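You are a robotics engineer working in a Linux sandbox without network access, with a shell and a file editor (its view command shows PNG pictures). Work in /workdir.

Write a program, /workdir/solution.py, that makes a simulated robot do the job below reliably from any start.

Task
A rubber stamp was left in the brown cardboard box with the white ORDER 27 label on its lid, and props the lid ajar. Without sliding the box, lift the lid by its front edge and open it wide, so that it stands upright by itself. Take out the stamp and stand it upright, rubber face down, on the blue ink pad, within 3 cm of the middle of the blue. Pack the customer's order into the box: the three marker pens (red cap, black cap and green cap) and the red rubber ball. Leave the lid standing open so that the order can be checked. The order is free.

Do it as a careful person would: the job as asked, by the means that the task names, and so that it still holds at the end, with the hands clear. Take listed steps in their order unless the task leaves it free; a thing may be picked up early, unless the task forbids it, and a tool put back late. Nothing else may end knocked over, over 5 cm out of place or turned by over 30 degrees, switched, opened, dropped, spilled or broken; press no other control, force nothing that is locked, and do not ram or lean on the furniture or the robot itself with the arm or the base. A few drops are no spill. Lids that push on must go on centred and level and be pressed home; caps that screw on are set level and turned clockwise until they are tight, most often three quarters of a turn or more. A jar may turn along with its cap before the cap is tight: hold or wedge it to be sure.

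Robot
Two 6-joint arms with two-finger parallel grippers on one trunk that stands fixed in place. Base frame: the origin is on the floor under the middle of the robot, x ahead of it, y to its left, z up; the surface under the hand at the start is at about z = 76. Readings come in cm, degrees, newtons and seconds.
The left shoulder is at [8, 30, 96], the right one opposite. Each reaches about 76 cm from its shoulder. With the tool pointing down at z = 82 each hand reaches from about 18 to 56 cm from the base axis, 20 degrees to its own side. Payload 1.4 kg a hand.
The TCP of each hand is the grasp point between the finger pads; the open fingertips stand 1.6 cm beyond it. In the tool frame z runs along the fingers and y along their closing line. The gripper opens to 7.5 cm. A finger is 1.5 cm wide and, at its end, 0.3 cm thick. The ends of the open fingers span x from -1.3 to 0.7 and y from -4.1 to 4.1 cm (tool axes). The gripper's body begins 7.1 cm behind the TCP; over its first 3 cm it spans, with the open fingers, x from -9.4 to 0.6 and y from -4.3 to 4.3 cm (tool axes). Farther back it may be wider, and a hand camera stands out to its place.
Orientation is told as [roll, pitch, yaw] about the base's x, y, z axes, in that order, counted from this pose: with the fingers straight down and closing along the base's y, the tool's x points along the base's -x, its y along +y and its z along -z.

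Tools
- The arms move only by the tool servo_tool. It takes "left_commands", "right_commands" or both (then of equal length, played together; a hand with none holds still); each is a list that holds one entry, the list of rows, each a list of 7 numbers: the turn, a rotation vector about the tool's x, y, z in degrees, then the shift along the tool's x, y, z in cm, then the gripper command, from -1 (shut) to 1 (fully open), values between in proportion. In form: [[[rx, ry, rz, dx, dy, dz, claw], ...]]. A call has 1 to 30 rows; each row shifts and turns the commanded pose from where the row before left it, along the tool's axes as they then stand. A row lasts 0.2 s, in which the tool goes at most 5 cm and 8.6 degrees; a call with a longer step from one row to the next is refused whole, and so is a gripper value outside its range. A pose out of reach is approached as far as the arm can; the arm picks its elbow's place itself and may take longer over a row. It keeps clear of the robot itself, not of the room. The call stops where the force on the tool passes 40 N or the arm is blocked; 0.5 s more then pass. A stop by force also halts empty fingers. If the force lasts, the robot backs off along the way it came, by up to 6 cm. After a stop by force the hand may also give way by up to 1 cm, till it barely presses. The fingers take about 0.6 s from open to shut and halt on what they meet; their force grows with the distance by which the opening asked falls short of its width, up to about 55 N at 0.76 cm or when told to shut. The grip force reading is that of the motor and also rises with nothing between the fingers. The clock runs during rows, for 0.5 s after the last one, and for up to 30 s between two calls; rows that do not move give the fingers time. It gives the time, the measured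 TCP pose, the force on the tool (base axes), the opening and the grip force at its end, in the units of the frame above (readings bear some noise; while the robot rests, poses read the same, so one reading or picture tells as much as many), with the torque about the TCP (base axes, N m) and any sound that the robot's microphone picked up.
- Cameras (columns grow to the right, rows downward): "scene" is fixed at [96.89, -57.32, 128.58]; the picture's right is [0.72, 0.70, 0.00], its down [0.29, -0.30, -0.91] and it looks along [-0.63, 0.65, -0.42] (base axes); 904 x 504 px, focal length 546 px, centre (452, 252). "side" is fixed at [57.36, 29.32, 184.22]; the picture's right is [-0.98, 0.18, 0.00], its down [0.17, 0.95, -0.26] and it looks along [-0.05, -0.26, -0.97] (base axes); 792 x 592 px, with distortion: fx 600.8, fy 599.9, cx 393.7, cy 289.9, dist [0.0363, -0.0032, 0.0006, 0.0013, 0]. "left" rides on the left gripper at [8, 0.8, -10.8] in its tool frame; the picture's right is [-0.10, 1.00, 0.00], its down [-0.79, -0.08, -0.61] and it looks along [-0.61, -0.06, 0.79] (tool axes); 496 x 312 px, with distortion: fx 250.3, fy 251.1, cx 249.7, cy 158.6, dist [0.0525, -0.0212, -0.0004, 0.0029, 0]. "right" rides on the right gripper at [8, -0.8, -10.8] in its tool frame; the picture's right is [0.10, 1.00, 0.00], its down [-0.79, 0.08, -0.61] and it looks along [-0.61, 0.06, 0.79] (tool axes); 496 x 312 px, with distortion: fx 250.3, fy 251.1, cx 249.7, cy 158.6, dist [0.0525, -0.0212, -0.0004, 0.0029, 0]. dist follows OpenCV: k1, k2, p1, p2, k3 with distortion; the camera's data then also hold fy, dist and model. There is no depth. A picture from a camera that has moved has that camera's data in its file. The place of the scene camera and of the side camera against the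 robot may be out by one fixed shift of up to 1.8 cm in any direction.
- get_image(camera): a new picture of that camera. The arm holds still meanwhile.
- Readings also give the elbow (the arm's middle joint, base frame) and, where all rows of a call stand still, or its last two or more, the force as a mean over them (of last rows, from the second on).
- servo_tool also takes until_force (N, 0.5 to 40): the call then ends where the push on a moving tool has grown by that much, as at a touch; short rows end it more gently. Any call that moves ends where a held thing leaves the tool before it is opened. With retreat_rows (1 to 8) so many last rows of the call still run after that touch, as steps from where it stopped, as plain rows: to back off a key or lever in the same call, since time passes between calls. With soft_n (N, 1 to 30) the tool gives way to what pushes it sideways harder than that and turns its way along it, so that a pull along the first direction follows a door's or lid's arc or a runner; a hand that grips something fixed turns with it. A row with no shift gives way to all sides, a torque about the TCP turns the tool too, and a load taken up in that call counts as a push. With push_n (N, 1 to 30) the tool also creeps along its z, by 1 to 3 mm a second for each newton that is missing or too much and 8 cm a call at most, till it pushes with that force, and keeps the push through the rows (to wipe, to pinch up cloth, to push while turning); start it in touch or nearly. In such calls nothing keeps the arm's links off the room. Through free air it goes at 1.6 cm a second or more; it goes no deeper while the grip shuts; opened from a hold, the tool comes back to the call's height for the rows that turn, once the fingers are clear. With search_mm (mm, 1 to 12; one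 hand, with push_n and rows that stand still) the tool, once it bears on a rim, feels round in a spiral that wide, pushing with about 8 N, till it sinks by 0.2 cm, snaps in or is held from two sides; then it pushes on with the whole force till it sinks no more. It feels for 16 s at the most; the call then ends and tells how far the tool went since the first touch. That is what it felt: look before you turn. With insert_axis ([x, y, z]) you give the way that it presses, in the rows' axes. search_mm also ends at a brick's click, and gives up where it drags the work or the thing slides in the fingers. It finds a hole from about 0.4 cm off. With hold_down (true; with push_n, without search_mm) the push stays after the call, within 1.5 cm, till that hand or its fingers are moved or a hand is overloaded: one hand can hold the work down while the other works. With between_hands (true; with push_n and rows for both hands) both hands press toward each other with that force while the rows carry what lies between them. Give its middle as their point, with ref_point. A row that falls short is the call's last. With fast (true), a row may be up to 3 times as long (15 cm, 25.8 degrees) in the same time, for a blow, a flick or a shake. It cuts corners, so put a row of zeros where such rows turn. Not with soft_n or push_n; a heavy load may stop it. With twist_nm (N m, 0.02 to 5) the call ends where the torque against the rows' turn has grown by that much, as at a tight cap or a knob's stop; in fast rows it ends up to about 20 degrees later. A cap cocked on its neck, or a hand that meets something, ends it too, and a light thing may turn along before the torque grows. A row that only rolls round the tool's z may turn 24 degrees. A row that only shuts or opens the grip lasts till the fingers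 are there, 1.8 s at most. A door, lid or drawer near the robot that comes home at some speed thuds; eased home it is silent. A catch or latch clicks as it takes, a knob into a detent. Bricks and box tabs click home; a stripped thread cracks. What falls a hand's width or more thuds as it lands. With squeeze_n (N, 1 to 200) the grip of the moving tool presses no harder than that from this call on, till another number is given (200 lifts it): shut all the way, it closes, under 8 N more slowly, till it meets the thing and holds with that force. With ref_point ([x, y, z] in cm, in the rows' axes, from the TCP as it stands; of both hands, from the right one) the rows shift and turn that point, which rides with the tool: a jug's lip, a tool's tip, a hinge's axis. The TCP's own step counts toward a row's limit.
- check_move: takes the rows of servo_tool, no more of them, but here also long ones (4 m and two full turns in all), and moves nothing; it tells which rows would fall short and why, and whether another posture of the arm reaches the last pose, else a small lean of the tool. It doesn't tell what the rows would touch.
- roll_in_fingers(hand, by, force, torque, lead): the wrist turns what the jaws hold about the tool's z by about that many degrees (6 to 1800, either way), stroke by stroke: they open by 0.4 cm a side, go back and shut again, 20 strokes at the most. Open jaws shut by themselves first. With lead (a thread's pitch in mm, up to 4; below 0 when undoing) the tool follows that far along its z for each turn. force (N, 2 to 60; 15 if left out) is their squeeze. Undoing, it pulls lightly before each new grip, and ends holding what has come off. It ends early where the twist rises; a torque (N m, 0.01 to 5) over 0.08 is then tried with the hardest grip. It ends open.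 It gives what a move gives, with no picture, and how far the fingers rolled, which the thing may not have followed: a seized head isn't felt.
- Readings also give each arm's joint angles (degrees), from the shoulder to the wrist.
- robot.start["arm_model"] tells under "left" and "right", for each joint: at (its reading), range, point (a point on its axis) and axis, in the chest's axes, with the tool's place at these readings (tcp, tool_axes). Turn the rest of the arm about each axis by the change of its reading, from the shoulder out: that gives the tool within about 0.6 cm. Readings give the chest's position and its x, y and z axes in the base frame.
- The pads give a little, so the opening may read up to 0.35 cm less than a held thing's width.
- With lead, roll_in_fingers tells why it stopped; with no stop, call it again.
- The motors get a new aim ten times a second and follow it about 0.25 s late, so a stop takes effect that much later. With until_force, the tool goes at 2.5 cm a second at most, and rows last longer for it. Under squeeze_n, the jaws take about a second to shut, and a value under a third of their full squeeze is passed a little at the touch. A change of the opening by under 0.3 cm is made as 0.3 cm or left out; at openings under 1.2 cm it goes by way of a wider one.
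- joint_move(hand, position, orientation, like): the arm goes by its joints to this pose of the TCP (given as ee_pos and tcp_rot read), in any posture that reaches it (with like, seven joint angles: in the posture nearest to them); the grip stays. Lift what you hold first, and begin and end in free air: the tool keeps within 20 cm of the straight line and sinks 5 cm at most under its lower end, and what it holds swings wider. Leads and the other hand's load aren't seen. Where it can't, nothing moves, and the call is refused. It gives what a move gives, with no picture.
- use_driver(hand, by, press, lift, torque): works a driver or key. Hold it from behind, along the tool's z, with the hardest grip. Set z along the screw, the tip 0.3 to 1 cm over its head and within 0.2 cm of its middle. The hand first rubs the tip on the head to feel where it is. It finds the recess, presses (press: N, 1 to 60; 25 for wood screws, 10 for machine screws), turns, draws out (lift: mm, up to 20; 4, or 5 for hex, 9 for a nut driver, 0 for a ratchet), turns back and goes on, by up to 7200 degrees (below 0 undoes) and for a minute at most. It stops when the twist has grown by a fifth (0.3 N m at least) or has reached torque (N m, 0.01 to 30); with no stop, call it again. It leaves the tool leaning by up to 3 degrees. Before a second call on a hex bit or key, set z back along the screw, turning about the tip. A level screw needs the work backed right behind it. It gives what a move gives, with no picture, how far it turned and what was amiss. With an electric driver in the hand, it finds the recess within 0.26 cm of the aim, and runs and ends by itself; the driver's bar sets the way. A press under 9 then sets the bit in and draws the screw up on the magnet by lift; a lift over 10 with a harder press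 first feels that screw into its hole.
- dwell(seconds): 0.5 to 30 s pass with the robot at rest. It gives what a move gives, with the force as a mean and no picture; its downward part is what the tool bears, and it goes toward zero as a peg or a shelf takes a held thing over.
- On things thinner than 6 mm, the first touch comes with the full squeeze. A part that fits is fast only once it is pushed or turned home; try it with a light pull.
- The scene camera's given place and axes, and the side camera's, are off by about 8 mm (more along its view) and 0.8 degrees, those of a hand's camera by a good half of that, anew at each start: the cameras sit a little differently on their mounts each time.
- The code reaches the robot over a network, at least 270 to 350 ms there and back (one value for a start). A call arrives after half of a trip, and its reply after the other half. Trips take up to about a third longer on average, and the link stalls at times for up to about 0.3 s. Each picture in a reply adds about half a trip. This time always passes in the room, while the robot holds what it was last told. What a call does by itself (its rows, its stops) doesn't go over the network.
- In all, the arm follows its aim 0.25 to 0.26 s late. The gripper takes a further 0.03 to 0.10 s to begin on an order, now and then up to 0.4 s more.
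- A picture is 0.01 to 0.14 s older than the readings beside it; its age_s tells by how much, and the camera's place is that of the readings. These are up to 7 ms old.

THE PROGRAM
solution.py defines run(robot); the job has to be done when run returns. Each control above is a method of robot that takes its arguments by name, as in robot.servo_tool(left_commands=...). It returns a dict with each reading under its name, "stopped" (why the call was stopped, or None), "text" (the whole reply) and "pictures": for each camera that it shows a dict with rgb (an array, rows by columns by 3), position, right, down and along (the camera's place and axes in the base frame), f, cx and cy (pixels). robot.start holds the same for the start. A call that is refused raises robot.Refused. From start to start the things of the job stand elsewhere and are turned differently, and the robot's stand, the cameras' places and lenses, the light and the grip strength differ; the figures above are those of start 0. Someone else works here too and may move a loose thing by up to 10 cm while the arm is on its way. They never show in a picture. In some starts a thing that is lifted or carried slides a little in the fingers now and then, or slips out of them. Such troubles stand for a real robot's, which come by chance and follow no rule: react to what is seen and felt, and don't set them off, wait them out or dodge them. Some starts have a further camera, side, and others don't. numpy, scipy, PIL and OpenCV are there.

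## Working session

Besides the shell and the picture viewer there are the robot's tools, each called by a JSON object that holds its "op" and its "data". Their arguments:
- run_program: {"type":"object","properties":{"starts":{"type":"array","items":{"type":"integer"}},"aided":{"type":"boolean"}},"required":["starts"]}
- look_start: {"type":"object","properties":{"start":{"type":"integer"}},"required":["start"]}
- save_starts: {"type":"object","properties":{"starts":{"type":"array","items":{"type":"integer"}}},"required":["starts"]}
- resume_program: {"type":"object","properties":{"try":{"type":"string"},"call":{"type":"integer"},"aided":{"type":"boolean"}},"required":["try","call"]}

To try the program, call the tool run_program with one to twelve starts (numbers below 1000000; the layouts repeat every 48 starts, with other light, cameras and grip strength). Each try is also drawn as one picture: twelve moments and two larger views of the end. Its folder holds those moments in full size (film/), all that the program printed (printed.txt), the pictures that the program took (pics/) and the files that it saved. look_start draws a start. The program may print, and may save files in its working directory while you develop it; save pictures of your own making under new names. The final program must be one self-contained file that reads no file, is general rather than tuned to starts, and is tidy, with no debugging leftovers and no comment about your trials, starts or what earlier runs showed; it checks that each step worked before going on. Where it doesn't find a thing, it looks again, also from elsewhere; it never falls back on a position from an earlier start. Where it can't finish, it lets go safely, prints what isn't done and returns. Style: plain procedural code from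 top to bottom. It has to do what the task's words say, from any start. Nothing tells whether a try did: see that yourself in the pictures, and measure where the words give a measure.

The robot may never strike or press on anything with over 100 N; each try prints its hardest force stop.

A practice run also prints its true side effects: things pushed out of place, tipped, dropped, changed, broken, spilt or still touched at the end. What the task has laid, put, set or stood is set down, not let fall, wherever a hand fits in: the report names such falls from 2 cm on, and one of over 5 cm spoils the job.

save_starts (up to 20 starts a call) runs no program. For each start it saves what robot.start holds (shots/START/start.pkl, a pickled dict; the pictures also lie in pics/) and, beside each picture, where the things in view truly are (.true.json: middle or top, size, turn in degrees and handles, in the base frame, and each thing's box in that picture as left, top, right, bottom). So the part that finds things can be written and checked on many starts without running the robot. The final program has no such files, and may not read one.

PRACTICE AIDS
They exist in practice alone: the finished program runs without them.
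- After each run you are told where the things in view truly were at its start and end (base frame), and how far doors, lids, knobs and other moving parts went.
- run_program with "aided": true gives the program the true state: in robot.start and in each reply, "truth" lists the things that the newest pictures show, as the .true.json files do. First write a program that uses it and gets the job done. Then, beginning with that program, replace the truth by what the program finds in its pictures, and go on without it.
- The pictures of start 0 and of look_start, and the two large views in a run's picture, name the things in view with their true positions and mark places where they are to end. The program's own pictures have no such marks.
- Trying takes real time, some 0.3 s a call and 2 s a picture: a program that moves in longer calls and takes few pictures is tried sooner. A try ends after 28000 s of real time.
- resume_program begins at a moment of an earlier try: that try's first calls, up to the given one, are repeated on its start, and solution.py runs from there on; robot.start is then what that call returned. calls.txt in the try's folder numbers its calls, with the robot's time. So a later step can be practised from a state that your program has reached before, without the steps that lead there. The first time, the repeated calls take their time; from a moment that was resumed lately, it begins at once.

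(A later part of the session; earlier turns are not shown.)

{"op": "run_program", "data": {"starts": [74,87,93,76,50,51,52,64,65,67], "aided": true}}

```text
start 74: the program ran to its end; ended at 1406 s after 531 calls; force stops 0; side effects: none; picture: runs/018_start74/film.png
truly, at the start (base frame, cm): box lid middle [65.3, -15.0, 82.3], turned to 7.7 degrees (shut 0.0, open 98.0); ink pad top [48.6, 29.5, 77.4], turned -108.0 degrees; marker pen middle [47.0, 7.0, 76.9], turned 0.0 degrees; marker pen middle [57.0, 9.0, 76.9], turned -115.0 degrees; marker pen middle [51.0, -35.0, 76.9], turned 0.0 degrees; rubber ball middle [39.6, 15.2, 78.2], turned 8.0 degrees; ink pad middle [52.0, 28.4, 76.8], turned -108.0 degrees; order box middle [64.9, -15.0, 78.9], turned 0.0 degrees; lid right back tab middle [68.1, 35.7, 76.1], turned to 0.0 degrees (shut 88.0, open 0.0); lid right back tab middle [68.4, 35.2, 76.3], turned to 0.0 degrees (shut 88.0, open 0.0); lid right flap middle [67.8, 20.9, 76.1], turned to 0.0 degrees (shut 73.0, open 0.0); lid right flap middle [68.3, 20.4, 76.3], turned to 0.0 degrees (shut 73.0, open 0.0); lid right corner tab middle [67.7, 7.3, 76.1], turned to 0.0 degrees (shut 85.0, open 0.0); tray right flap middle [69.0, 51.0, 76.3], turned to -0.0 degrees (shut 90.0, open 0.0); tray right flap middle [68.8, 51.5, 76.1], turned to 0.0 degrees (shut 90.0, open 0.0); lid right corner tab middle [68.3, 6.8, 76.3], turned to 0.0 degrees (shut 85.0, open 0.0)
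truly, at the end (base frame, cm): box lid middle [82.8, -14.9, 87.6], turned to 95.9 degrees (shut 0.0, open 98.0); rubber stamp middle [48.6, 29.4, 81.3], turned -109.0 degrees; ink pad top [48.6, 29.5, 77.4], turned -108.0 degrees; marker pen middle [46.9, 14.2, 76.9], turned 10.0 degrees; order box tray top [65.2, -15.0, 76.2], turned 0.0 degrees; marker pen middle [62.6, -16.2, 77.2], turned 180.0 degrees; marker pen middle [63.3, -19.9, 77.1], turned 0.0 degrees; rubber ball middle [58.1, -9.7, 78.4], turned -26.0 degrees; ink pad middle [52.0, 28.4, 76.8], turned -108.0 degrees; order box middle [65.2, -15.0, 78.9], turned 0.0 degrees; box lid middle [51.9, -69.4, 93.6], turned to -0.0 degrees (shut 0.0, open 98.0)
truly, parts that move: box lid turns from 0 (shut) to 98 (open) degrees: 7.7 at the start, 7.7 to 96.7 on the way, 95.9 at the end; lid right back tab turns from 88 (shut) to 0 (open) degrees: 0 at the start, 0 to 0 on the way, 0 at the end; lid right back tab turns from 88 (shut) to 0 (open) degrees: 0 at the start, 0 to 0 on the way, 0 at the end; lid right flap turns from 73 (shut) to 0 (open) degrees: 0 at the start, 0 to 0 on the way, 0 at the end; lid right flap turns from 73 (shut) to 0 (open) degrees: 0 at the start, 0 to 0 on the way, 0 at the end; lid right corner tab turns from 85 (shut) to 0 (open) degrees: 0 at the start, 0 to 0 on the way, 0 at the end; tray right flap turns from 90 (shut) to 0 (open) degrees: -0 at the start, -0 to -0 on the way, -0 at the end; tray right flap turns from 90 (shut) to 0 (open) degrees: 0 at the start, 0 to 0 on the way, 0 at the end
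Setback: the red pen cannot be got between the fingers
Setback: the red pen cannot be got between the fingers
Setback: a move was stopped: stopped in row 7 (right hand): the held thing left the tool; the commanded pose is now the measured one
Setback: the black pen is not to be seen
Setback: the red pen cannot be got between the fingers
Setback: the red pen cannot be got between the fingers
Setback: the black pen is not to be seen
Setback: the fingers have missed the black pen
Setback: the red pen cannot be got between the fingers
Not done: pack the red pen

start 87: the program ran to its end; ended at 985 s after 334 calls; force stops 0; side effects: none; picture: runs/018_start87/film.png
truly, at the start (base frame, cm): box lid middle [65.3, -10.0, 82.3], turned to 7.7 degrees (shut 0.0, open 98.0); ink pad top [57.4, 30.0, 77.4], turned 1.0 degrees; marker pen middle [47.0, 12.0, 76.9], turned 0.0 degrees; marker pen middle [57.0, 14.0, 76.9], turned -115.0 degrees; marker pen middle [51.0, -30.0, 76.9], turned 0.0 degrees; rubber ball middle [42.0, 26.3, 78.2], turned 36.0 degrees; ink pad middle [57.3, 33.6, 76.8], turned 1.0 degrees; lid right flap middle [67.8, 25.9, 76.1], turned to 0.0 degrees (shut 73.0, open 0.0); lid right flap middle [68.3, 25.4, 76.3], turned to 0.0 degrees (shut 73.0, open 0.0); order box middle [64.9, -10.0, 78.9], turned 0.0 degrees; lid right back tab middle [68.1, 40.7, 76.1], turned to 0.0 degrees (shut 88.0, open 0.0); lid right back tab middle [68.4, 40.2, 76.3], turned to 0.0 degrees (shut 88.0, open 0.0); lid right corner tab middle [67.7, 12.3, 76.1], turned to 0.0 degrees (shut 85.0, open 0.0); lid right corner tab middle [68.3, 11.8, 76.3], turned to 0.0 degrees (shut 85.0, open 0.0); box lid middle [51.9, -64.4, 93.6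], turned to -0.0 degrees (shut 0.0, open 98.0); box lid middle [52.0, -65.3, 87.2], turned to -0.0 degrees (shut 0.0, open 98.0)
truly, at the end (base frame, cm): box lid middle [81.5, -9.9, 88.1], turned to 90.6 degrees (shut 0.0, open 98.0); rubber stamp middle [57.3, 30.4, 81.3], turned -1.0 degrees; ink pad top [57.4, 30.0, 77.4], turned 1.0 degrees; marker pen middle [62.4, -7.3, 77.2], turned -6.0 degrees; order box tray top [65.1, -10.0, 76.2], turned 0.0 degrees; marker pen middle [65.4, -10.9, 77.1], turned -177.0 degrees; marker pen middle [62.9, -15.5, 77.1], turned 5.0 degrees; rubber ball middle [65.5, -3.8, 78.4], turned -52.0 degrees; ink pad middle [57.3, 33.6, 76.8], turned 1.0 degrees; box lid middle [51.9, -64.4, 93.6], turned to -0.0 degrees (shut 0.0, open 98.0); box lid middle [52.1, -65.3, 100.1], turned to -0.0 degrees (shut 0.0, open 98.0); takeaway box middle [51.6, -64.4, 91.8], turned 177.0 degrees; takeaway box middle [51.7, -65.3, 98.2], turned 176.0 degrees; takeaway box middle [51.3, -63.4, 111.1], turned 176.0 degrees; box lid middle [52.0, -65.3, 87.2], turned to -0.0 degrees (shut 0.0, open 98.0); box lid middle [51.6, -63.4, 112.9], turned to -0.0 degrees (shut 0.0, open 98.0)
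truly, parts that move: box lid turns from 0 (shut) to 98 (open) degrees: 7.7 at the start, 7.7 to 7.7 on the way, 7.7 at the end; lid right flap turns from 73 (shut) to 0 (open) degrees: 0 at the start, 0 to 0 on the way, 0 at the end; lid right flap turns from 73 (shut) to 0 (open) degrees: 0 at the start, 0 to 0 on the way, 0 at the end; lid right back tab turns from 88 (shut) to 0 (open) degrees: 0 at the start, 0 to 0 on the way, 0 at the end; lid right back tab turns from 88 (shut) to 0 (open) degrees: 0 at the start, 0 to 0 on the way, 0 at the end; lid right corner tab turns from 85 (shut) to 0 (open) degrees: 0 at the start, 0 to 0 on the way, 0 at the end; lid right corner tab turns from 85 (shut) to 0 (open) degrees: 0 at the start, 0 to 0 on the way, 0 at the end; box lid turns from 0 (shut) to 98 (open) degrees: -0 at the start, -0 to -0 on the way, -0 at the end
Setback: a move was stopped: fell short
Setback: a move was stopped: fell short
Setback: a move was stopped: fell short
Setback: a move was stopped: fell short
Setback: a move was stopped: fell short
The lid stands open, the stamp is on the pad and the order is packed.

start 93: the program ran to its end; ended at 1290 s after 391 calls; force stops 0; side effects: none; picture: runs/018_start93/film.png
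truly, at the start (base frame, cm): box lid middle [65.3, -5.0, 82.3], turned to 7.7 degrees (shut 0.0, open 98.0); ink pad top [43.8, 40.6, 77.4], turned -148.0 degrees; marker pen middle [47.0, 17.0, 76.9], turned 0.0 degrees; marker pen middle [57.0, 19.0, 76.9], turned -115.0 degrees; marker pen middle [51.0, -25.0, 76.9], turned 0.0 degrees; rubber ball middle [42.0, 24.0, 78.2], turned 47.0 degrees; ink pad middle [45.7, 37.5, 76.8], turned -148.0 degrees; lid right flap middle [67.8, 30.9, 76.1], turned to 0.0 degrees (shut 73.0, open 0.0); lid right flap middle [68.3, 30.4, 76.3], turned to 0.0 degrees (shut 73.0, open 0.0); box lid middle [51.9, -59.4, 93.6], turned to -0.0 degrees (shut 0.0, open 98.0); takeaway box middle [51.6, -59.4, 91.8], turned 177.0 degrees; box lid middle [52.0, -60.3, 87.2], turned to -0.0 degrees (shut 0.0, open 98.0); lid right corner tab middle [67.7, 17.3, 76.1], turned to 0.0 degrees (shut 85.0, open 0.0); box lid middle [52.2, -59.6, 80.8], turned to -0.0 degrees (shut 0.0, open 98.0); lid right corner tab middle [68.3, 16.8, 76.3], turned to 0.0 degrees (shut 85.0, open 0.0); takeaway box middle [51.7, -60.3, 85.3], turned 178.0 degrees
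truly, at the end (base frame, cm): box lid middle [82.3, -4.9, 87.8], turned to 94.6 degrees (shut 0.0, open 98.0); rubber stamp middle [43.4, 40.7, 81.3], turned -140.0 degrees; ink pad top [43.8, 40.6, 77.4], turned -148.0 degrees; marker pen middle [47.0, 17.0, 76.9], turned 0.0 degrees; order box tray top [65.1, -5.1, 76.2], turned 1.0 degrees; marker pen middle [62.7, -6.3, 77.1], turned -176.0 degrees; marker pen middle [63.2, -10.1, 77.1], turned 1.0 degrees; rubber ball middle [59.5, 1.2, 78.4], turned 15.0 degrees; ink pad middle [45.7, 37.5, 76.8], turned -148.0 degrees; box lid middle [51.9, -59.4, 93.6], turned to -0.0 degrees (shut 0.0, open 98.0); box lid middle [52.1, -60.3, 100.1], turned to -0.0 degrees (shut 0.0, open 98.0); takeaway box middle [51.6, -59.4, 91.8], turned 177.0 degrees; takeaway box middle [51.7, -60.3, 98.2], turned 176.0 degrees; takeaway box middle [51.3, -58.4, 111.1], turned 176.0 degrees; box lid middle [51.8, -60.8, 106.5], turned to -0.0 degrees (shut 0.0, open 98.0); box lid middle [52.0, -60.3, 87.2], turned to -0.0 degrees (shut 0.0, open 98.0)
truly, parts that move: box lid turns from 0 (shut) to 98 (open) degrees: 7.7 at the start, 7.7 to 7.7 on the way, 7.7 at the end; lid right flap turns from 73 (shut) to 0 (open) degrees: 0 at the start, 0 to 0 on the way, 0 at the end; lid right flap turns from 73 (shut) to 0 (open) degrees: 0 at the start, 0 to 0 on the way, 0 at the end; box lid turns from 0 (shut) to 98 (open) degrees: -0 at the start, -0 to -0 on the way, -0 at the end; box lid turns from 0 (shut) to 98 (open) degrees: -0 at the start, -0 to -0 on the way, -0 at the end; lid right corner tab turns from 85 (shut) to 0 (open) degrees: 0 at the start, 0 to 0 on the way, 0 at the end; box lid turns from 0 (shut) to 98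 (open) degrees: -0 at the start, -0 to -0 on the way, -0 at the end; lid right corner tab turns from 85 (shut) to 0 (open) degrees: 0 at the start, 0 to 0 on the way, 0 at the end
Setback: the red pen cannot be got between the fingers
Setback: the red pen cannot be got between the fingers
Setback: the red pen cannot be got between the fingers
Setback: a move was stopped: fell short
Setback: the red pen cannot be got between the fingers
Not done: pack the red pen

start 76: the program ran to its end; ended at 508 s after 199 calls; force stops 0; side effects: none; picture: runs/018_start76/film.png
truly, at the start (base frame, cm): box lid middle [42.6, -49.7, 82.3], turned to 7.7 degrees (shut 0.0, open 98.0); ink pad top [64.2, -7.8, 77.4], turned 17.0 degrees; marker pen middle [45.3, -21.2, 76.9], turned -45.0 degrees; marker pen middle [53.7, -26.9, 76.9], turned -160.0 degrees; marker pen middle [18.4, -53.7, 76.9], turned -45.0 degrees; rubber ball middle [44.6, -12.1, 78.2], turned 77.0 degrees; order box middle [42.4, -49.5, 78.9], turned -45.0 degrees; takeaway box middle [-5.6, -78.5, 91.8], turned 132.0 degrees; box lid middle [-5.3, -78.7, 93.6], turned to -0.0 degrees (shut 0.0, open 98.0); box lid middle [-5.9, -79.4, 87.2], turned to -0.0 degrees (shut 0.0, open 98.0); box lid middle [-5.2, -79.1, 80.8], turned to -0.0 degrees (shut 0.0, open 98.0); takeaway box middle [-6.1, -79.2, 85.3], turned 133.0 degrees; takeaway box middle [-5.5, -78.8, 78.9], turned 131.0 degrees; takeaway box middle [-6.1, -79.2, 98.2], turned 131.0 degrees; box lid middle [-5.9, -79.5, 100.1], turned to -0.0 degrees (shut 0.0, open 98.0); takeaway box middle [-6.6, -79.4, 104.6], turned 132.0 degrees
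truly, at the end (base frame, cm): box lid middle [54.9, -62.1, 87.6], turned to 96.0 degrees (shut 0.0, open 98.0); rubber stamp middle [64.4, -8.1, 81.3], turned -158.0 degrees; ink pad top [64.2, -7.8, 77.4], turned 17.0 degrees; marker pen middle [37.7, -51.1, 77.1], turned -45.0 degrees; order box tray top [42.6, -49.6, 76.2], turned -46.0 degrees; marker pen middle [46.1, -49.4, 77.1], turned 134.0 degrees; marker pen middle [40.8, -49.6, 77.1], turned -46.0 degrees; rubber ball middle [44.8, -42.1, 78.4], turned -52.0 degrees; order box middle [42.5, -49.6, 78.9], turned -46.0 degrees; lid right corner tab middle [60.2, -36.4, 76.3], turned to 0.0 degrees (shut 85.0, open 0.0); lid right corner tab middle [60.1, -35.6, 76.1], turned to 0.0 degrees (shut 85.0, open 0.0); lid right flap middle [69.8, -26.8, 76.3], turned to 0.0 degrees (shut 73.0, open 0.0); lid right flap middle [69.8, -26.1, 76.1], turned to 0.0 degrees (shut 73.0, open 0.0)
truly, parts that move: box lid turns from 0 (shut) to 98 (open) degrees: 7.7 at the start, 7.7 to 7.7 on the way, 7.7 at the end; box lid turns from 0 (shut) to 98 (open) degrees: -0 at the start, -0 to -0 on the way, -0 at the end; box lid turns from 0 (shut) to 98 (open) degrees: -0 at the start, -0 to -0 on the way, -0 at the end; box lid turns from 0 (shut) to 98 (open) degrees: -0 at the start, -0 to -0 on the way, -0 at the end; box lid turns from 0 (shut) to 98 (open) degrees: -0 at the start, -0 to -0 on the way, -0 at the end; box lid turns from 0 (shut) to 98 (open) degrees: 7.7 at the start, 7.7 to 97 on the way, 96 at the end; lid right corner tab turns from 85 (shut) to 0 (open) degrees: 0 at the start, 0 to 0 on the way, 0 at the end; lid right flap turns from 73 (shut) to 0 (open) degrees: 0 at the start, 0 to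 0 on the way, 0 at the end
The lid stands open, the stamp is on the pad and the order is packed.

start 50: the program ran to its end; ended at 513 s after 205 calls; force stops 0; side effects: none; picture: runs/018_start50/film.png
truly, at the start (base frame, cm): box lid middle [55.3, -10.0, 82.3], turned to 7.7 degrees (shut 0.0, open 98.0); ink pad top [48.2, 36.3, 77.4], turned 176.0 degrees; marker pen middle [37.0, 12.0, 76.9], turned 0.0 degrees; marker pen middle [47.0, 14.0, 76.9], turned -115.0 degrees; marker pen middle [41.0, -30.0, 76.9], turned 0.0 degrees; rubber ball middle [30.4, 36.1, 78.2], turned 145.0 degrees; ink pad middle [47.9, 32.7, 76.8], turned 176.0 degrees; lid right flap middle [57.8, 25.9, 76.1], turned to 0.0 degrees (shut 73.0, open 0.0); lid right flap middle [58.3, 25.4, 76.3], turned to 0.0 degrees (shut 73.0, open 0.0); lid right back tab middle [58.4, 40.2, 76.3], turned to 0.0 degrees (shut 88.0, open 0.0); lid right back tab middle [58.1, 40.7, 76.1], turned to 0.0 degrees (shut 88.0, open 0.0); order box middle [54.9, -10.0, 78.9], turned 0.0 degrees; lid right corner tab middle [57.7, 12.3, 76.1], turned to 0.0 degrees (shut 85.0, open 0.0); lid right corner tab middle [58.3, 11.8, 76.3], turned to 0.0 degrees (shut 85.0, open 0.0); tray right flap middle [59.0, 56.0, 76.3], turned to -0.0 degrees (shut 90.0, open 0.0); takeaway box middle [41.6, -64.4, 91.8], turned 177.0 degrees
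truly, at the end (base frame, cm): box lid middle [72.7, -10.0, 87.6], turned to 96.6 degrees (shut 0.0, open 98.0); rubber stamp middle [48.8, 35.9, 81.3], turned -4.0 degrees; ink pad top [48.2, 36.3, 77.4], turned 176.0 degrees; marker pen middle [53.3, -14.6, 77.1], turned 0.0 degrees; order box tray top [55.0, -10.0, 76.2], turned 0.0 degrees; marker pen middle [54.7, -7.7, 77.2], turned 178.0 degrees; marker pen middle [53.4, -11.3, 77.1], turned 1.0 degrees; rubber ball middle [49.9, -3.2, 78.4], turned 110.0 degrees; ink pad middle [47.9, 32.7, 76.8], turned 176.0 degrees; box lid middle [41.9, -64.4, 93.6], turned to -0.0 degrees (shut 0.0, open 98.0); lid right flap middle [57.8, 25.9, 76.1], turned to 0.0 degrees (shut 73.0, open 0.0); box lid middle [42.1, -65.3, 100.1], turned to -0.0 degrees (shut 0.0, open 98.0); lid right flap middle [58.3, 25.4, 76.3], turned to 0.0 degrees (shut 73.0, open 0.0); takeaway box middle [41.6, -64.4, 91.8], turned 177.0 degrees; lid right back tab middle [58.1, 40.7, 76.1], turned to 0.0 degrees (shut 88.0, open 0.0); lid right back tab middle [58.4, 40.2, 76.3], turned to 0.0 degrees (shut 88.0, open 0.0)
truly, parts that move: box lid turns from 0 (shut) to 98 (open) degrees: 7.7 at the start, 7.7 to 97.3 on the way, 96.6 at the end; lid right flap turns from 73 (shut) to 0 (open) degrees: 0 at the start, 0 to 0 on the way, 0 at the end; lid right flap turns from 73 (shut) to 0 (open) degrees: 0 at the start, 0 to 0 on the way, 0 at the end; lid right back tab turns from 88 (shut) to 0 (open) degrees: 0 at the start, 0 to 0 on the way, 0 at the end; lid right back tab turns from 88 (shut) to 0 (open) degrees: 0 at the start, 0 to 0 on the way, 0 at the end; lid right corner tab turns from 85 (shut) to 0 (open) degrees: 0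 at the start, 0 to 0 on the way, 0 at the end; lid right corner tab turns from 85 (shut) to 0 (open) degrees: 0 at the start, 0 to 0 on the way, 0 at the end; tray right flap turns from 90 (shut) to 0 (open) degrees: -0 at the start, -0 to -0 on the way, -0 at the end
The lid stands open, the stamp is on the pad and the order is packed.

start 51: the program ran to its end; ended at 788 s after 302 calls; force stops 0; side effects: none; picture: runs/018_start51/film.png
truly, at the start (base frame, cm): box lid middle [60.3, -5.0, 82.3], turned to 7.7 degrees (shut 0.0, open 98.0); ink pad top [50.2, 37.9, 77.5], turned -36.0 degrees; marker pen middle [42.0, 17.0, 76.9], turned 0.0 degrees; marker pen middle [52.0, 19.0, 76.9], turned -115.0 degrees; marker pen middle [46.0, -25.0, 76.9], turned 0.0 degrees; rubber ball middle [37.2, 23.5, 78.2], turned -57.0 degrees; ink pad middle [52.3, 40.8, 76.9], turned -36.0 degrees; lid right flap middle [62.8, 30.9, 76.1], turned to -0.0 degrees (shut 73.0, open 0.0); lid right flap middle [63.3, 30.4, 76.3], turned to -0.0 degrees (shut 73.0, open 0.0); lid right corner tab middle [62.7, 17.3, 76.1], turned to 0.0 degrees (shut 85.0, open 0.0); lid right corner tab middle [63.3, 16.8, 76.3], turned to 0.0 degrees (shut 85.0, open 0.0); box lid middle [46.9, -59.4, 93.6], turned to -0.0 degrees (shut 0.0, open 98.0); lid right back tab middle [63.4, 45.2, 76.3], turned to 0.0 degrees (shut 88.0, open 0.0); lid right back tab middle [63.1, 45.7, 76.1], turned to 0.0 degrees (shut 88.0, open 0.0); box lid middle [47.0, -60.3, 87.2], turned to -0.0 degrees (shut 0.0, open 98.0); box lid middle [47.2, -59.6, 80.8], turned to -0.0 degrees (shut 0.0, open 98.0)
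truly, at the end (base frame, cm): box lid middle [77.8, -5.0, 87.5], turned to 97.4 degrees (shut 0.0, open 98.0); rubber stamp middle [50.1, 37.8, 81.4], turned -35.0 degrees; ink pad top [50.2, 37.9, 77.5], turned -36.0 degrees; marker pen middle [57.7, -9.8, 77.1], turned 2.0 degrees; order box tray top [59.9, -5.0, 76.2], turned 0.0 degrees; marker pen middle [55.7, 17.4, 76.8], turned -114.0 degrees; marker pen middle [58.6, -5.9, 77.1], turned -1.0 degrees; rubber ball middle [54.4, 1.6, 78.4], turned 151.0 degrees; ink pad middle [52.3, 40.8, 76.9], turned -36.0 degrees; box lid middle [46.9, -59.4, 93.6], turned to -0.0 degrees (shut 0.0, open 98.0); box lid middle [47.1, -60.3, 100.1], turned to -0.0 degrees (shut 0.0, open 98.0); box lid middle [47.0, -60.3, 87.2], turned to -0.0 degrees (shut 0.0, open 98.0); box lid middle [46.8, -60.8, 106.5], turned to -0.0 degrees (shut 0.0, open 98.0); box lid middle [46.6, -58.4, 112.9], turned to -0.0 degrees (shut 0.0, open 98.0); box lid middle [47.2, -59.6, 80.8], turned to -0.0 degrees (shut 0.0, open 98.0); box lid middle [46.8, -57.7, 119.4], turned to -0.0 degrees (shut 0.0, open 98.0)
truly, parts that move: box lid turns from 0 (shut) to 98 (open) degrees: 7.7 at the start, 7.7 to 97.6 on the way, 97.4 at the end; lid right flap turns from 73 (shut) to 0 (open) degrees: -0 at the start, -0 to -0 on the way, -0 at the end; lid right flap turns from 73 (shut) to 0 (open) degrees: -0 at the start, -0 to -0 on the way, -0 at the end; lid right corner tab turns from 85 (shut) to 0 (open) degrees: 0 at the start, 0 to 0 on the way, 0 at the end; lid right corner tab turns from 85 (shut) to 0 (open) degrees: 0 at the start, 0 to 0 on the way, 0 at the end; box lid turns from 0 (shut) to 98 (open) degrees: -0 at the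 start, -0 to -0 on the way, -0 at the end; lid right back tab turns from 88 (shut) to 0 (open) degrees: 0 at the start, 0 to 0 on the way, 0 at the end; lid right back tab turns from 88 (shut) to 0 (open) degrees: 0 at the start, 0 to 0 on the way, 0 at the end
Setback: a move was stopped: stopped in row 3 (left hand): the held thing left the tool; the commanded pose is now the measured one
Setback: a move was stopped: fell short
Setback: a move was stopped: fell short
Setback: the fingers have missed the black pen
Setback: the fingers have missed the black pen
Setback: the fingers have missed the black pen
Not done: pack the black pen

start 52: the program ran to its end; ended at 577 s after 229 calls; force stops 0; side effects: none; picture: runs/018_start52/film.png
truly, at the start (base frame, cm): box lid middle [55.3, -15.0, 82.3], turned to 7.7 degrees (shut 0.0, open 98.0); ink pad top [39.7, 34.8, 77.4], turned -136.0 degrees; marker pen middle [37.0, 7.0, 76.9], turned 0.0 degrees; marker pen middle [47.0, 9.0, 76.9], turned -115.0 degrees; marker pen middle [41.0, -35.0, 76.9], turned 0.0 degrees; rubber ball middle [38.8, 15.9, 78.2], turned -161.0 degrees; ink pad middle [42.2, 32.2, 76.8], turned -136.0 degrees; order box middle [54.9, -15.0, 78.9], turned 0.0 degrees; lid right back tab middle [58.1, 35.7, 76.1], turned to 0.0 degrees (shut 88.0, open 0.0); lid right back tab middle [58.4, 35.2, 76.3], turned to 0.0 degrees (shut 88.0, open 0.0); lid right flap middle [57.8, 20.9, 76.1], turned to 0.0 degrees (shut 73.0, open 0.0); lid right flap middle [58.3, 20.4, 76.3], turned to 0.0 degrees (shut 73.0, open 0.0); tray right flap middle [59.0, 51.0, 76.3], turned to -0.0 degrees (shut 90.0, open 0.0); tray right flap middle [58.8, 51.5, 76.1],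 turned to 0.0 degrees (shut 90.0, open 0.0); lid right corner tab middle [57.7, 7.3, 76.1], turned to 0.0 degrees (shut 85.0, open 0.0); lid right corner tab middle [58.3, 6.8, 76.3], turned to 0.0 degrees (shut 85.0, open 0.0)
truly, at the end (base frame, cm): box lid middle [72.7, -15.0, 87.6], turned to 96.5 degrees (shut 0.0, open 98.0); rubber stamp middle [39.6, 35.4, 81.3], turned 41.0 degrees; ink pad top [39.7, 34.8, 77.4], turned -135.0 degrees; marker pen middle [52.6, -19.8, 77.1], turned 0.0 degrees; order box tray top [55.1, -15.0, 76.2], turned 0.0 degrees; marker pen middle [57.2, -12.3, 77.1], turned 179.0 degrees; marker pen middle [52.7, -16.3, 77.1], turned -1.0 degrees; rubber ball middle [53.7, -8.8, 78.4], turned -96.0 degrees; ink pad middle [42.2, 32.2, 76.8], turned -135.0 degrees; order box middle [55.0, -15.0, 78.9], turned 0.0 degrees; lid right back tab middle [58.1, 35.7, 76.1], turned to 0.0 degrees (shut 88.0, open 0.0); lid right back tab middle [58.4, 35.2, 76.3], turned to 0.0 degrees (shut 88.0, open 0.0); lid right flap middle [57.8, 20.9, 76.1], turned to 0.0 degrees (shut 73.0, open 0.0); lid right flap middle [58.3, 20.4, 76.3], turned to 0.0 degrees (shut 73.0, open 0.0); box lid middle [41.9, -69.4, 93.6], turned to -0.0 degrees (shut 0.0, open 98.0); box lid middle [42.1, -70.3, 100.1], turned to -0.0 degrees (shut 0.0, open 98.0)
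truly, parts that move: box lid turns from 0 (shut) to 98 (open) degrees: 7.7 at the start, 7.7 to 97.2 on the way, 96.5 at the end; lid right back tab turns from 88 (shut) to 0 (open) degrees: 0 at the start, 0 to 0 on the way, 0 at the end; lid right back tab turns from 88 (shut) to 0 (open) degrees: 0 at the start, 0 to 0 on the way, 0 at the end; lid right flap turns from 73 (shut) to 0 (open) degrees: 0 at the start, 0 to 0 on the way, 0 at the end; lid right flap turns from 73 (shut) to 0 (open) degrees: 0 at the start, 0 to 0 on the way, 0 at the end; tray right flap turns from 90 (shut) to 0 (open) degrees: -0 at the start, -0 to -0 on the way, -0 at the end; tray right flap turns from 90 (shut) to 0 (open) degrees: 0 at the start, 0 to 0 on the way, 0 at the end; lid right corner tab turns from 85 (shut) to 0 (open) degrees: 0 at the start, 0 to 0 on the way, 0 at the end
The lid stands open, the stamp is on the pad and the order is packed.

start 64: the program ran to its end; ended at 553 s after 213 calls; force stops 0; side effects: none; picture: runs/018_start64/film.png
truly, at the start (base frame, cm): box lid middle [60.3, -5.0, 82.3], turned to 7.7 degrees (shut 0.0, open 98.0); ink pad top [44.1, 36.8, 77.4], turned 24.0 degrees; marker pen middle [42.0, 17.0, 76.9], turned 0.0 degrees; marker pen middle [52.0, 19.0, 76.9], turned -115.0 degrees; marker pen middle [46.0, -25.0, 76.9], turned 0.0 degrees; rubber ball middle [42.4, 24.2, 78.2], turned -125.0 degrees; ink pad middle [42.6, 40.1, 76.8], turned 24.0 degrees; lid right flap middle [62.8, 30.9, 76.1], turned to 0.0 degrees (shut 73.0, open 0.0); lid right flap middle [63.3, 30.4, 76.3], turned to 0.0 degrees (shut 73.0, open 0.0); lid right corner tab middle [62.7, 17.3, 76.1], turned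 to 0.0 degrees (shut 85.0, open 0.0); lid right corner tab middle [63.3, 16.8, 76.3], turned to 0.0 degrees (shut 85.0, open 0.0); lid right back tab middle [63.4, 45.2, 76.3], turned to 0.0 degrees (shut 88.0, open 0.0); lid right back tab middle [63.1, 45.7, 76.1], turned to 0.0 degrees (shut 88.0, open 0.0); box lid middle [46.9, -59.4, 93.6], turned to -0.0 degrees (shut 0.0, open 98.0); takeaway box middle [46.6, -59.4, 91.8], turned 177.0 degrees; box lid middle [47.0, -60.3, 87.2], turned to -0.0 degrees (shut 0.0, open 98.0)
truly, at the end (base frame, cm): box lid middle [77.8, -5.0, 87.4], turned to 97.7 degrees (shut 0.0, open 98.0); rubber stamp middle [43.9, 37.1, 81.3], turned -154.0 degrees; ink pad top [44.1, 36.8, 77.4], turned 24.0 degrees; marker pen middle [57.9, -6.1, 77.2], turned -2.0 degrees; order box tray top [59.9, -5.1, 76.2], turned 0.0 degrees; marker pen middle [57.2, -2.5, 77.1], turned -179.0 degrees; marker pen middle [58.0, -9.9, 77.1], turned -2.0 degrees; rubber ball middle [58.1, 1.7, 78.4], turned 154.0 degrees; ink pad middle [42.6, 40.1, 76.8], turned 24.0 degrees; box lid middle [46.9, -59.4, 93.6], turned to -0.0 degrees (shut 0.0, open 98.0); box lid middle [47.1, -60.3, 100.1], turned to -0.0 degrees (shut 0.0, open 98.0); takeaway box middle [46.6, -59.4, 91.8], turned 177.0 degrees; takeaway box middle [46.7, -60.3, 98.2], turned 176.0 degrees; takeaway box middle [46.3, -58.4, 111.1], turned 176.0 degrees; box lid middle [47.0, -60.3, 87.2], turned to -0.0 degrees (shut 0.0, open 98.0); box lid middle [46.8, -60.8, 106.5], turned to -0.0 degrees (shut 0.0, open 98.0)
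truly, parts that move: box lid turns from 0 (shut) to 98 (open) degrees: 7.7 at the start, 7.7 to 97.9 on the way, 97.7 at the end; lid right flap turns from 73 (shut) to 0 (open) degrees: 0 at the start, 0 to 0 on the way, 0 at the end; lid right flap turns from 73 (shut) to 0 (open) degrees: 0 at the start, 0 to 0 on the way, 0 at the end; lid right corner tab turns from 85 (shut) to 0 (open) degrees: 0 at the start, 0 to 0 on the way, 0 at the end; lid right corner tab turns from 85 (shut) to 0 (open) degrees: 0 at the start, 0 to 0 on the way, 0 at the end; lid right back tab turns from 88 (shut) to 0 (open) degrees: 0 at the start, 0 to 0 on the way, 0 at the end; lid right back tab turns from 88 (shut) to 0 (open) degrees: 0 at the start, 0 to 0 on the way, 0 at the end; box lid turns from 0 (shut) to 98 (open) degrees: -0 at the start, -0 to -0 on the way, -0 at the end
The lid stands open, the stamp is on the pad and the order is packed.

start 65: the program ran to its end; ended at 597 s after 238 calls; force stops 0; side effects: none; picture: runs/018_start65/film.png
truly, at the start (base frame, cm): box lid middle [60.3, -10.0, 82.3], turned to 7.7 degrees (shut 0.0, open 98.0); ink pad top [47.7, 45.5, 77.4], turned -161.0 degrees; marker pen middle [42.0, 12.0, 76.9], turned 0.0 degrees; marker pen middle [52.0, 14.0, 76.9], turned -115.0 degrees; marker pen middle [46.0, -30.0, 76.9], turned 0.0 degrees; rubber ball middle [43.4, 20.8, 78.2], turned 179.0 degrees; ink pad middle [48.9, 42.1, 76.8], turned -161.0 degrees; lid right flap middle [62.8, 25.9, 76.1], turned to 0.0 degrees (shut 73.0, open 0.0); lid right flap middle [63.3, 25.4, 76.3], turned to 0.0 degrees (shut 73.0, open 0.0); lid right back tab middle [63.4, 40.2, 76.3], turned to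 0.0 degrees (shut 88.0, open 0.0); lid right back tab middle [63.1, 40.7, 76.1], turned to 0.0 degrees (shut 88.0, open 0.0); order box middle [59.9, -10.0, 78.9], turned 0.0 degrees; lid right corner tab middle [62.7, 12.3, 76.1], turned to 0.0 degrees (shut 85.0, open 0.0); lid right corner tab middle [63.3, 11.8, 76.3], turned to 0.0 degrees (shut 85.0, open 0.0); box lid middle [46.9, -64.4, 93.6], turned to -0.0 degrees (shut 0.0, open 98.0); box lid middle [47.0, -65.3, 87.2], turned to -0.0 degrees (shut 0.0, open 98.0)
truly, at the end (base frame, cm): box lid middle [78.2, -10.0, 87.6], turned to 96.1 degrees (shut 0.0, open 98.0); rubber stamp middle [48.4, 45.6, 81.3], turned 17.0 degrees; ink pad top [47.7, 45.5, 77.4], turned -161.0 degrees; marker pen middle [57.4, -15.0, 77.1], turned -2.0 degrees; order box tray top [60.6, -10.0, 76.2], turned 0.0 degrees; marker pen middle [57.8, -7.7, 77.1], turned 178.0 degrees; marker pen middle [58.1, -11.4, 77.1], turned -2.0 degrees; rubber ball middle [61.0, -4.1, 78.4], turned -164.0 degrees; ink pad middle [48.9, 42.1, 76.8], turned -161.0 degrees; box lid middle [46.9, -64.4, 93.6], turned to -0.0 degrees (shut 0.0, open 98.0); box lid middle [47.1, -65.3, 100.1], turned to -0.0 degrees (shut 0.0, open 98.0); takeaway box middle [46.6, -64.4, 91.8], turned 177.0 degrees; takeaway box middle [46.7, -65.3, 98.2], turned 176.0 degrees; takeaway box middle [46.3, -63.4, 111.1], turned 176.0 degrees; box lid middle [47.0, -65.3, 87.2], turned to -0.0 degrees (shut 0.0, open 98.0); box lid middle [46.6, -63.4, 112.9], turned to -0.0 degrees (shut 0.0, open 98.0)
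truly, parts that move: box lid turns from 0 (shut) to 98 (open) degrees: 7.7 at the start, 7.7 to 7.7 on the way, 7.7 at the end; lid right flap turns from 73 (shut) to 0 (open) degrees: 0 at the start, 0 to 0 on the way, 0 at the end; lid right flap turns from 73 (shut) to 0 (open) degrees: 0 at the start, 0 to 0 on the way, 0 at the end; lid right back tab turns from 88 (shut) to 0 (open) degrees: 0 at the start, 0 to 0 on the way, 0 at the end; lid right back tab turns from 88 (shut) to 0 (open) degrees: 0 at the start, 0 to 0 on the way, 0 at the end; lid right corner tab turns from 85 (shut) to 0 (open) degrees: 0 at the start, 0 to 0 on the way, 0 at the end; lid right corner tab turns from 85 (shut) to 0 (open) degrees: 0 at the start, 0 to 0 on the way, 0 at the end; box lid turns from 0 (shut) to 98 (open) degrees: -0 at the start, -0 to -0 on the way, -0 at the end
Setback: the finger has missed the edge of the lid
The lid stands open, the stamp is on the pad and the order is packed.

start 67: the program ran to its end; ended at 521 s after 205 calls; force stops 0; side effects: none; picture: runs/018_start67/film.png
truly, at the start (base frame, cm): box lid middle [55.3, -10.0, 82.3], turned to 7.7 degrees (shut 0.0, open 98.0); ink pad top [49.9, 37.7, 77.5], turned 34.0 degrees; marker pen middle [37.0, 12.0, 76.9], turned 0.0 degrees; marker pen middle [47.0, 14.0, 76.9], turned -115.0 degrees; marker pen middle [41.0, -30.0, 76.9], turned 0.0 degrees; rubber ball middle [29.9, 19.2, 78.2], turned -26.0 degrees; ink pad middle [47.9, 40.7, 76.9], turned 34.0 degrees; lid right flap middle [57.8, 25.9, 76.1], turned to -0.0 degrees (shut 73.0, open 0.0); lid right flap middle [58.3, 25.4, 76.3], turned to -0.0 degrees (shut 73.0, open 0.0); lid right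 back tab middle [58.4, 40.2, 76.3], turned to 0.0 degrees (shut 88.0, open 0.0); lid right back tab middle [58.1, 40.7, 76.1], turned to 0.0 degrees (shut 88.0, open 0.0); order box middle [54.9, -10.0, 78.9], turned 0.0 degrees; lid right corner tab middle [58.3, 11.8, 76.3], turned to 0.0 degrees (shut 85.0, open 0.0); tray right flap middle [59.0, 56.0, 76.3], turned to 0.0 degrees (shut 90.0, open 0.0); tray right flap middle [58.8, 56.5, 76.1], turned to 0.0 degrees (shut 90.0, open 0.0); lid top flap middle [72.7, 26.2, 76.3], turned to 0.0 degrees (shut 82.0, open 0.0)
truly, at the end (base frame, cm): box lid middle [72.5, -10.0, 87.6], turned to 96.0 degrees (shut 0.0, open 98.0); rubber stamp middle [49.4, 37.6, 81.4], turned 30.0 degrees; ink pad top [49.9, 37.7, 77.5], turned 34.0 degrees; marker pen middle [54.9, -14.6, 77.1], turned 2.0 degrees; order box tray top [55.0, -10.0, 76.2], turned 0.0 degrees; marker pen middle [51.9, -7.7, 77.1], turned -178.0 degrees; marker pen middle [53.9, -11.3, 77.1], turned 1.0 degrees; rubber ball middle [54.2, -4.0, 78.4], turned -7.0 degrees; ink pad middle [47.9, 40.7, 76.9], turned 34.0 degrees; box lid middle [41.9, -64.4, 93.6], turned to -0.0 degrees (shut 0.0, open 98.0); lid right flap middle [57.8, 25.9, 76.1], turned to -0.0 degrees (shut 73.0, open 0.0); box lid middle [42.1, -65.3, 100.1], turned to -0.0 degrees (shut 0.0, open 98.0); lid right flap middle [58.3, 25.4, 76.3], turned to -0.0 degrees (shut 73.0, open 0.0); takeaway box middle [41.3, -63.4, 111.1], turned 176.0 degrees; lid right back tab middle [58.1, 40.7, 76.1], turned to 0.0 degrees (shut 88.0, open 0.0); lid right back tab middle [58.4, 40.2, 76.3], turned to 0.0 degrees (shut 88.0, open 0.0)
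truly, parts that move: box lid turns from 0 (shut) to 98 (open) degrees: 7.7 at the start, 7.7 to 97 on the way, 96 at the end; lid right flap turns from 73 (shut) to 0 (open) degrees: -0 at the start, -0 to -0 on the way, -0 at the end; lid right flap turns from 73 (shut) to 0 (open) degrees: -0 at the start, -0 to -0 on the way, -0 at the end; lid right back tab turns from 88 (shut) to 0 (open) degrees: 0 at the start, 0 to 0 on the way, 0 at the end; lid right back tab turns from 88 (shut) to 0 (open) degrees: 0 at the start, 0 to 0 on the way, 0 at the end; lid right corner tab turns from 85 (shut) to 0 (open) degrees: 0 at the start, 0 to 0 on the way, 0 at the end; tray right flap turns from 90 (shut) to 0 (open) degrees: 0 at the start, 0 to 0 on the way, -0 at the end; tray right flap turns from 90 (shut) to 0 (open) degrees: 0 at the start, 0 to 0 on the way, 0 at the end
The lid stands open, the stamp is on the pad and the order is packed.
```

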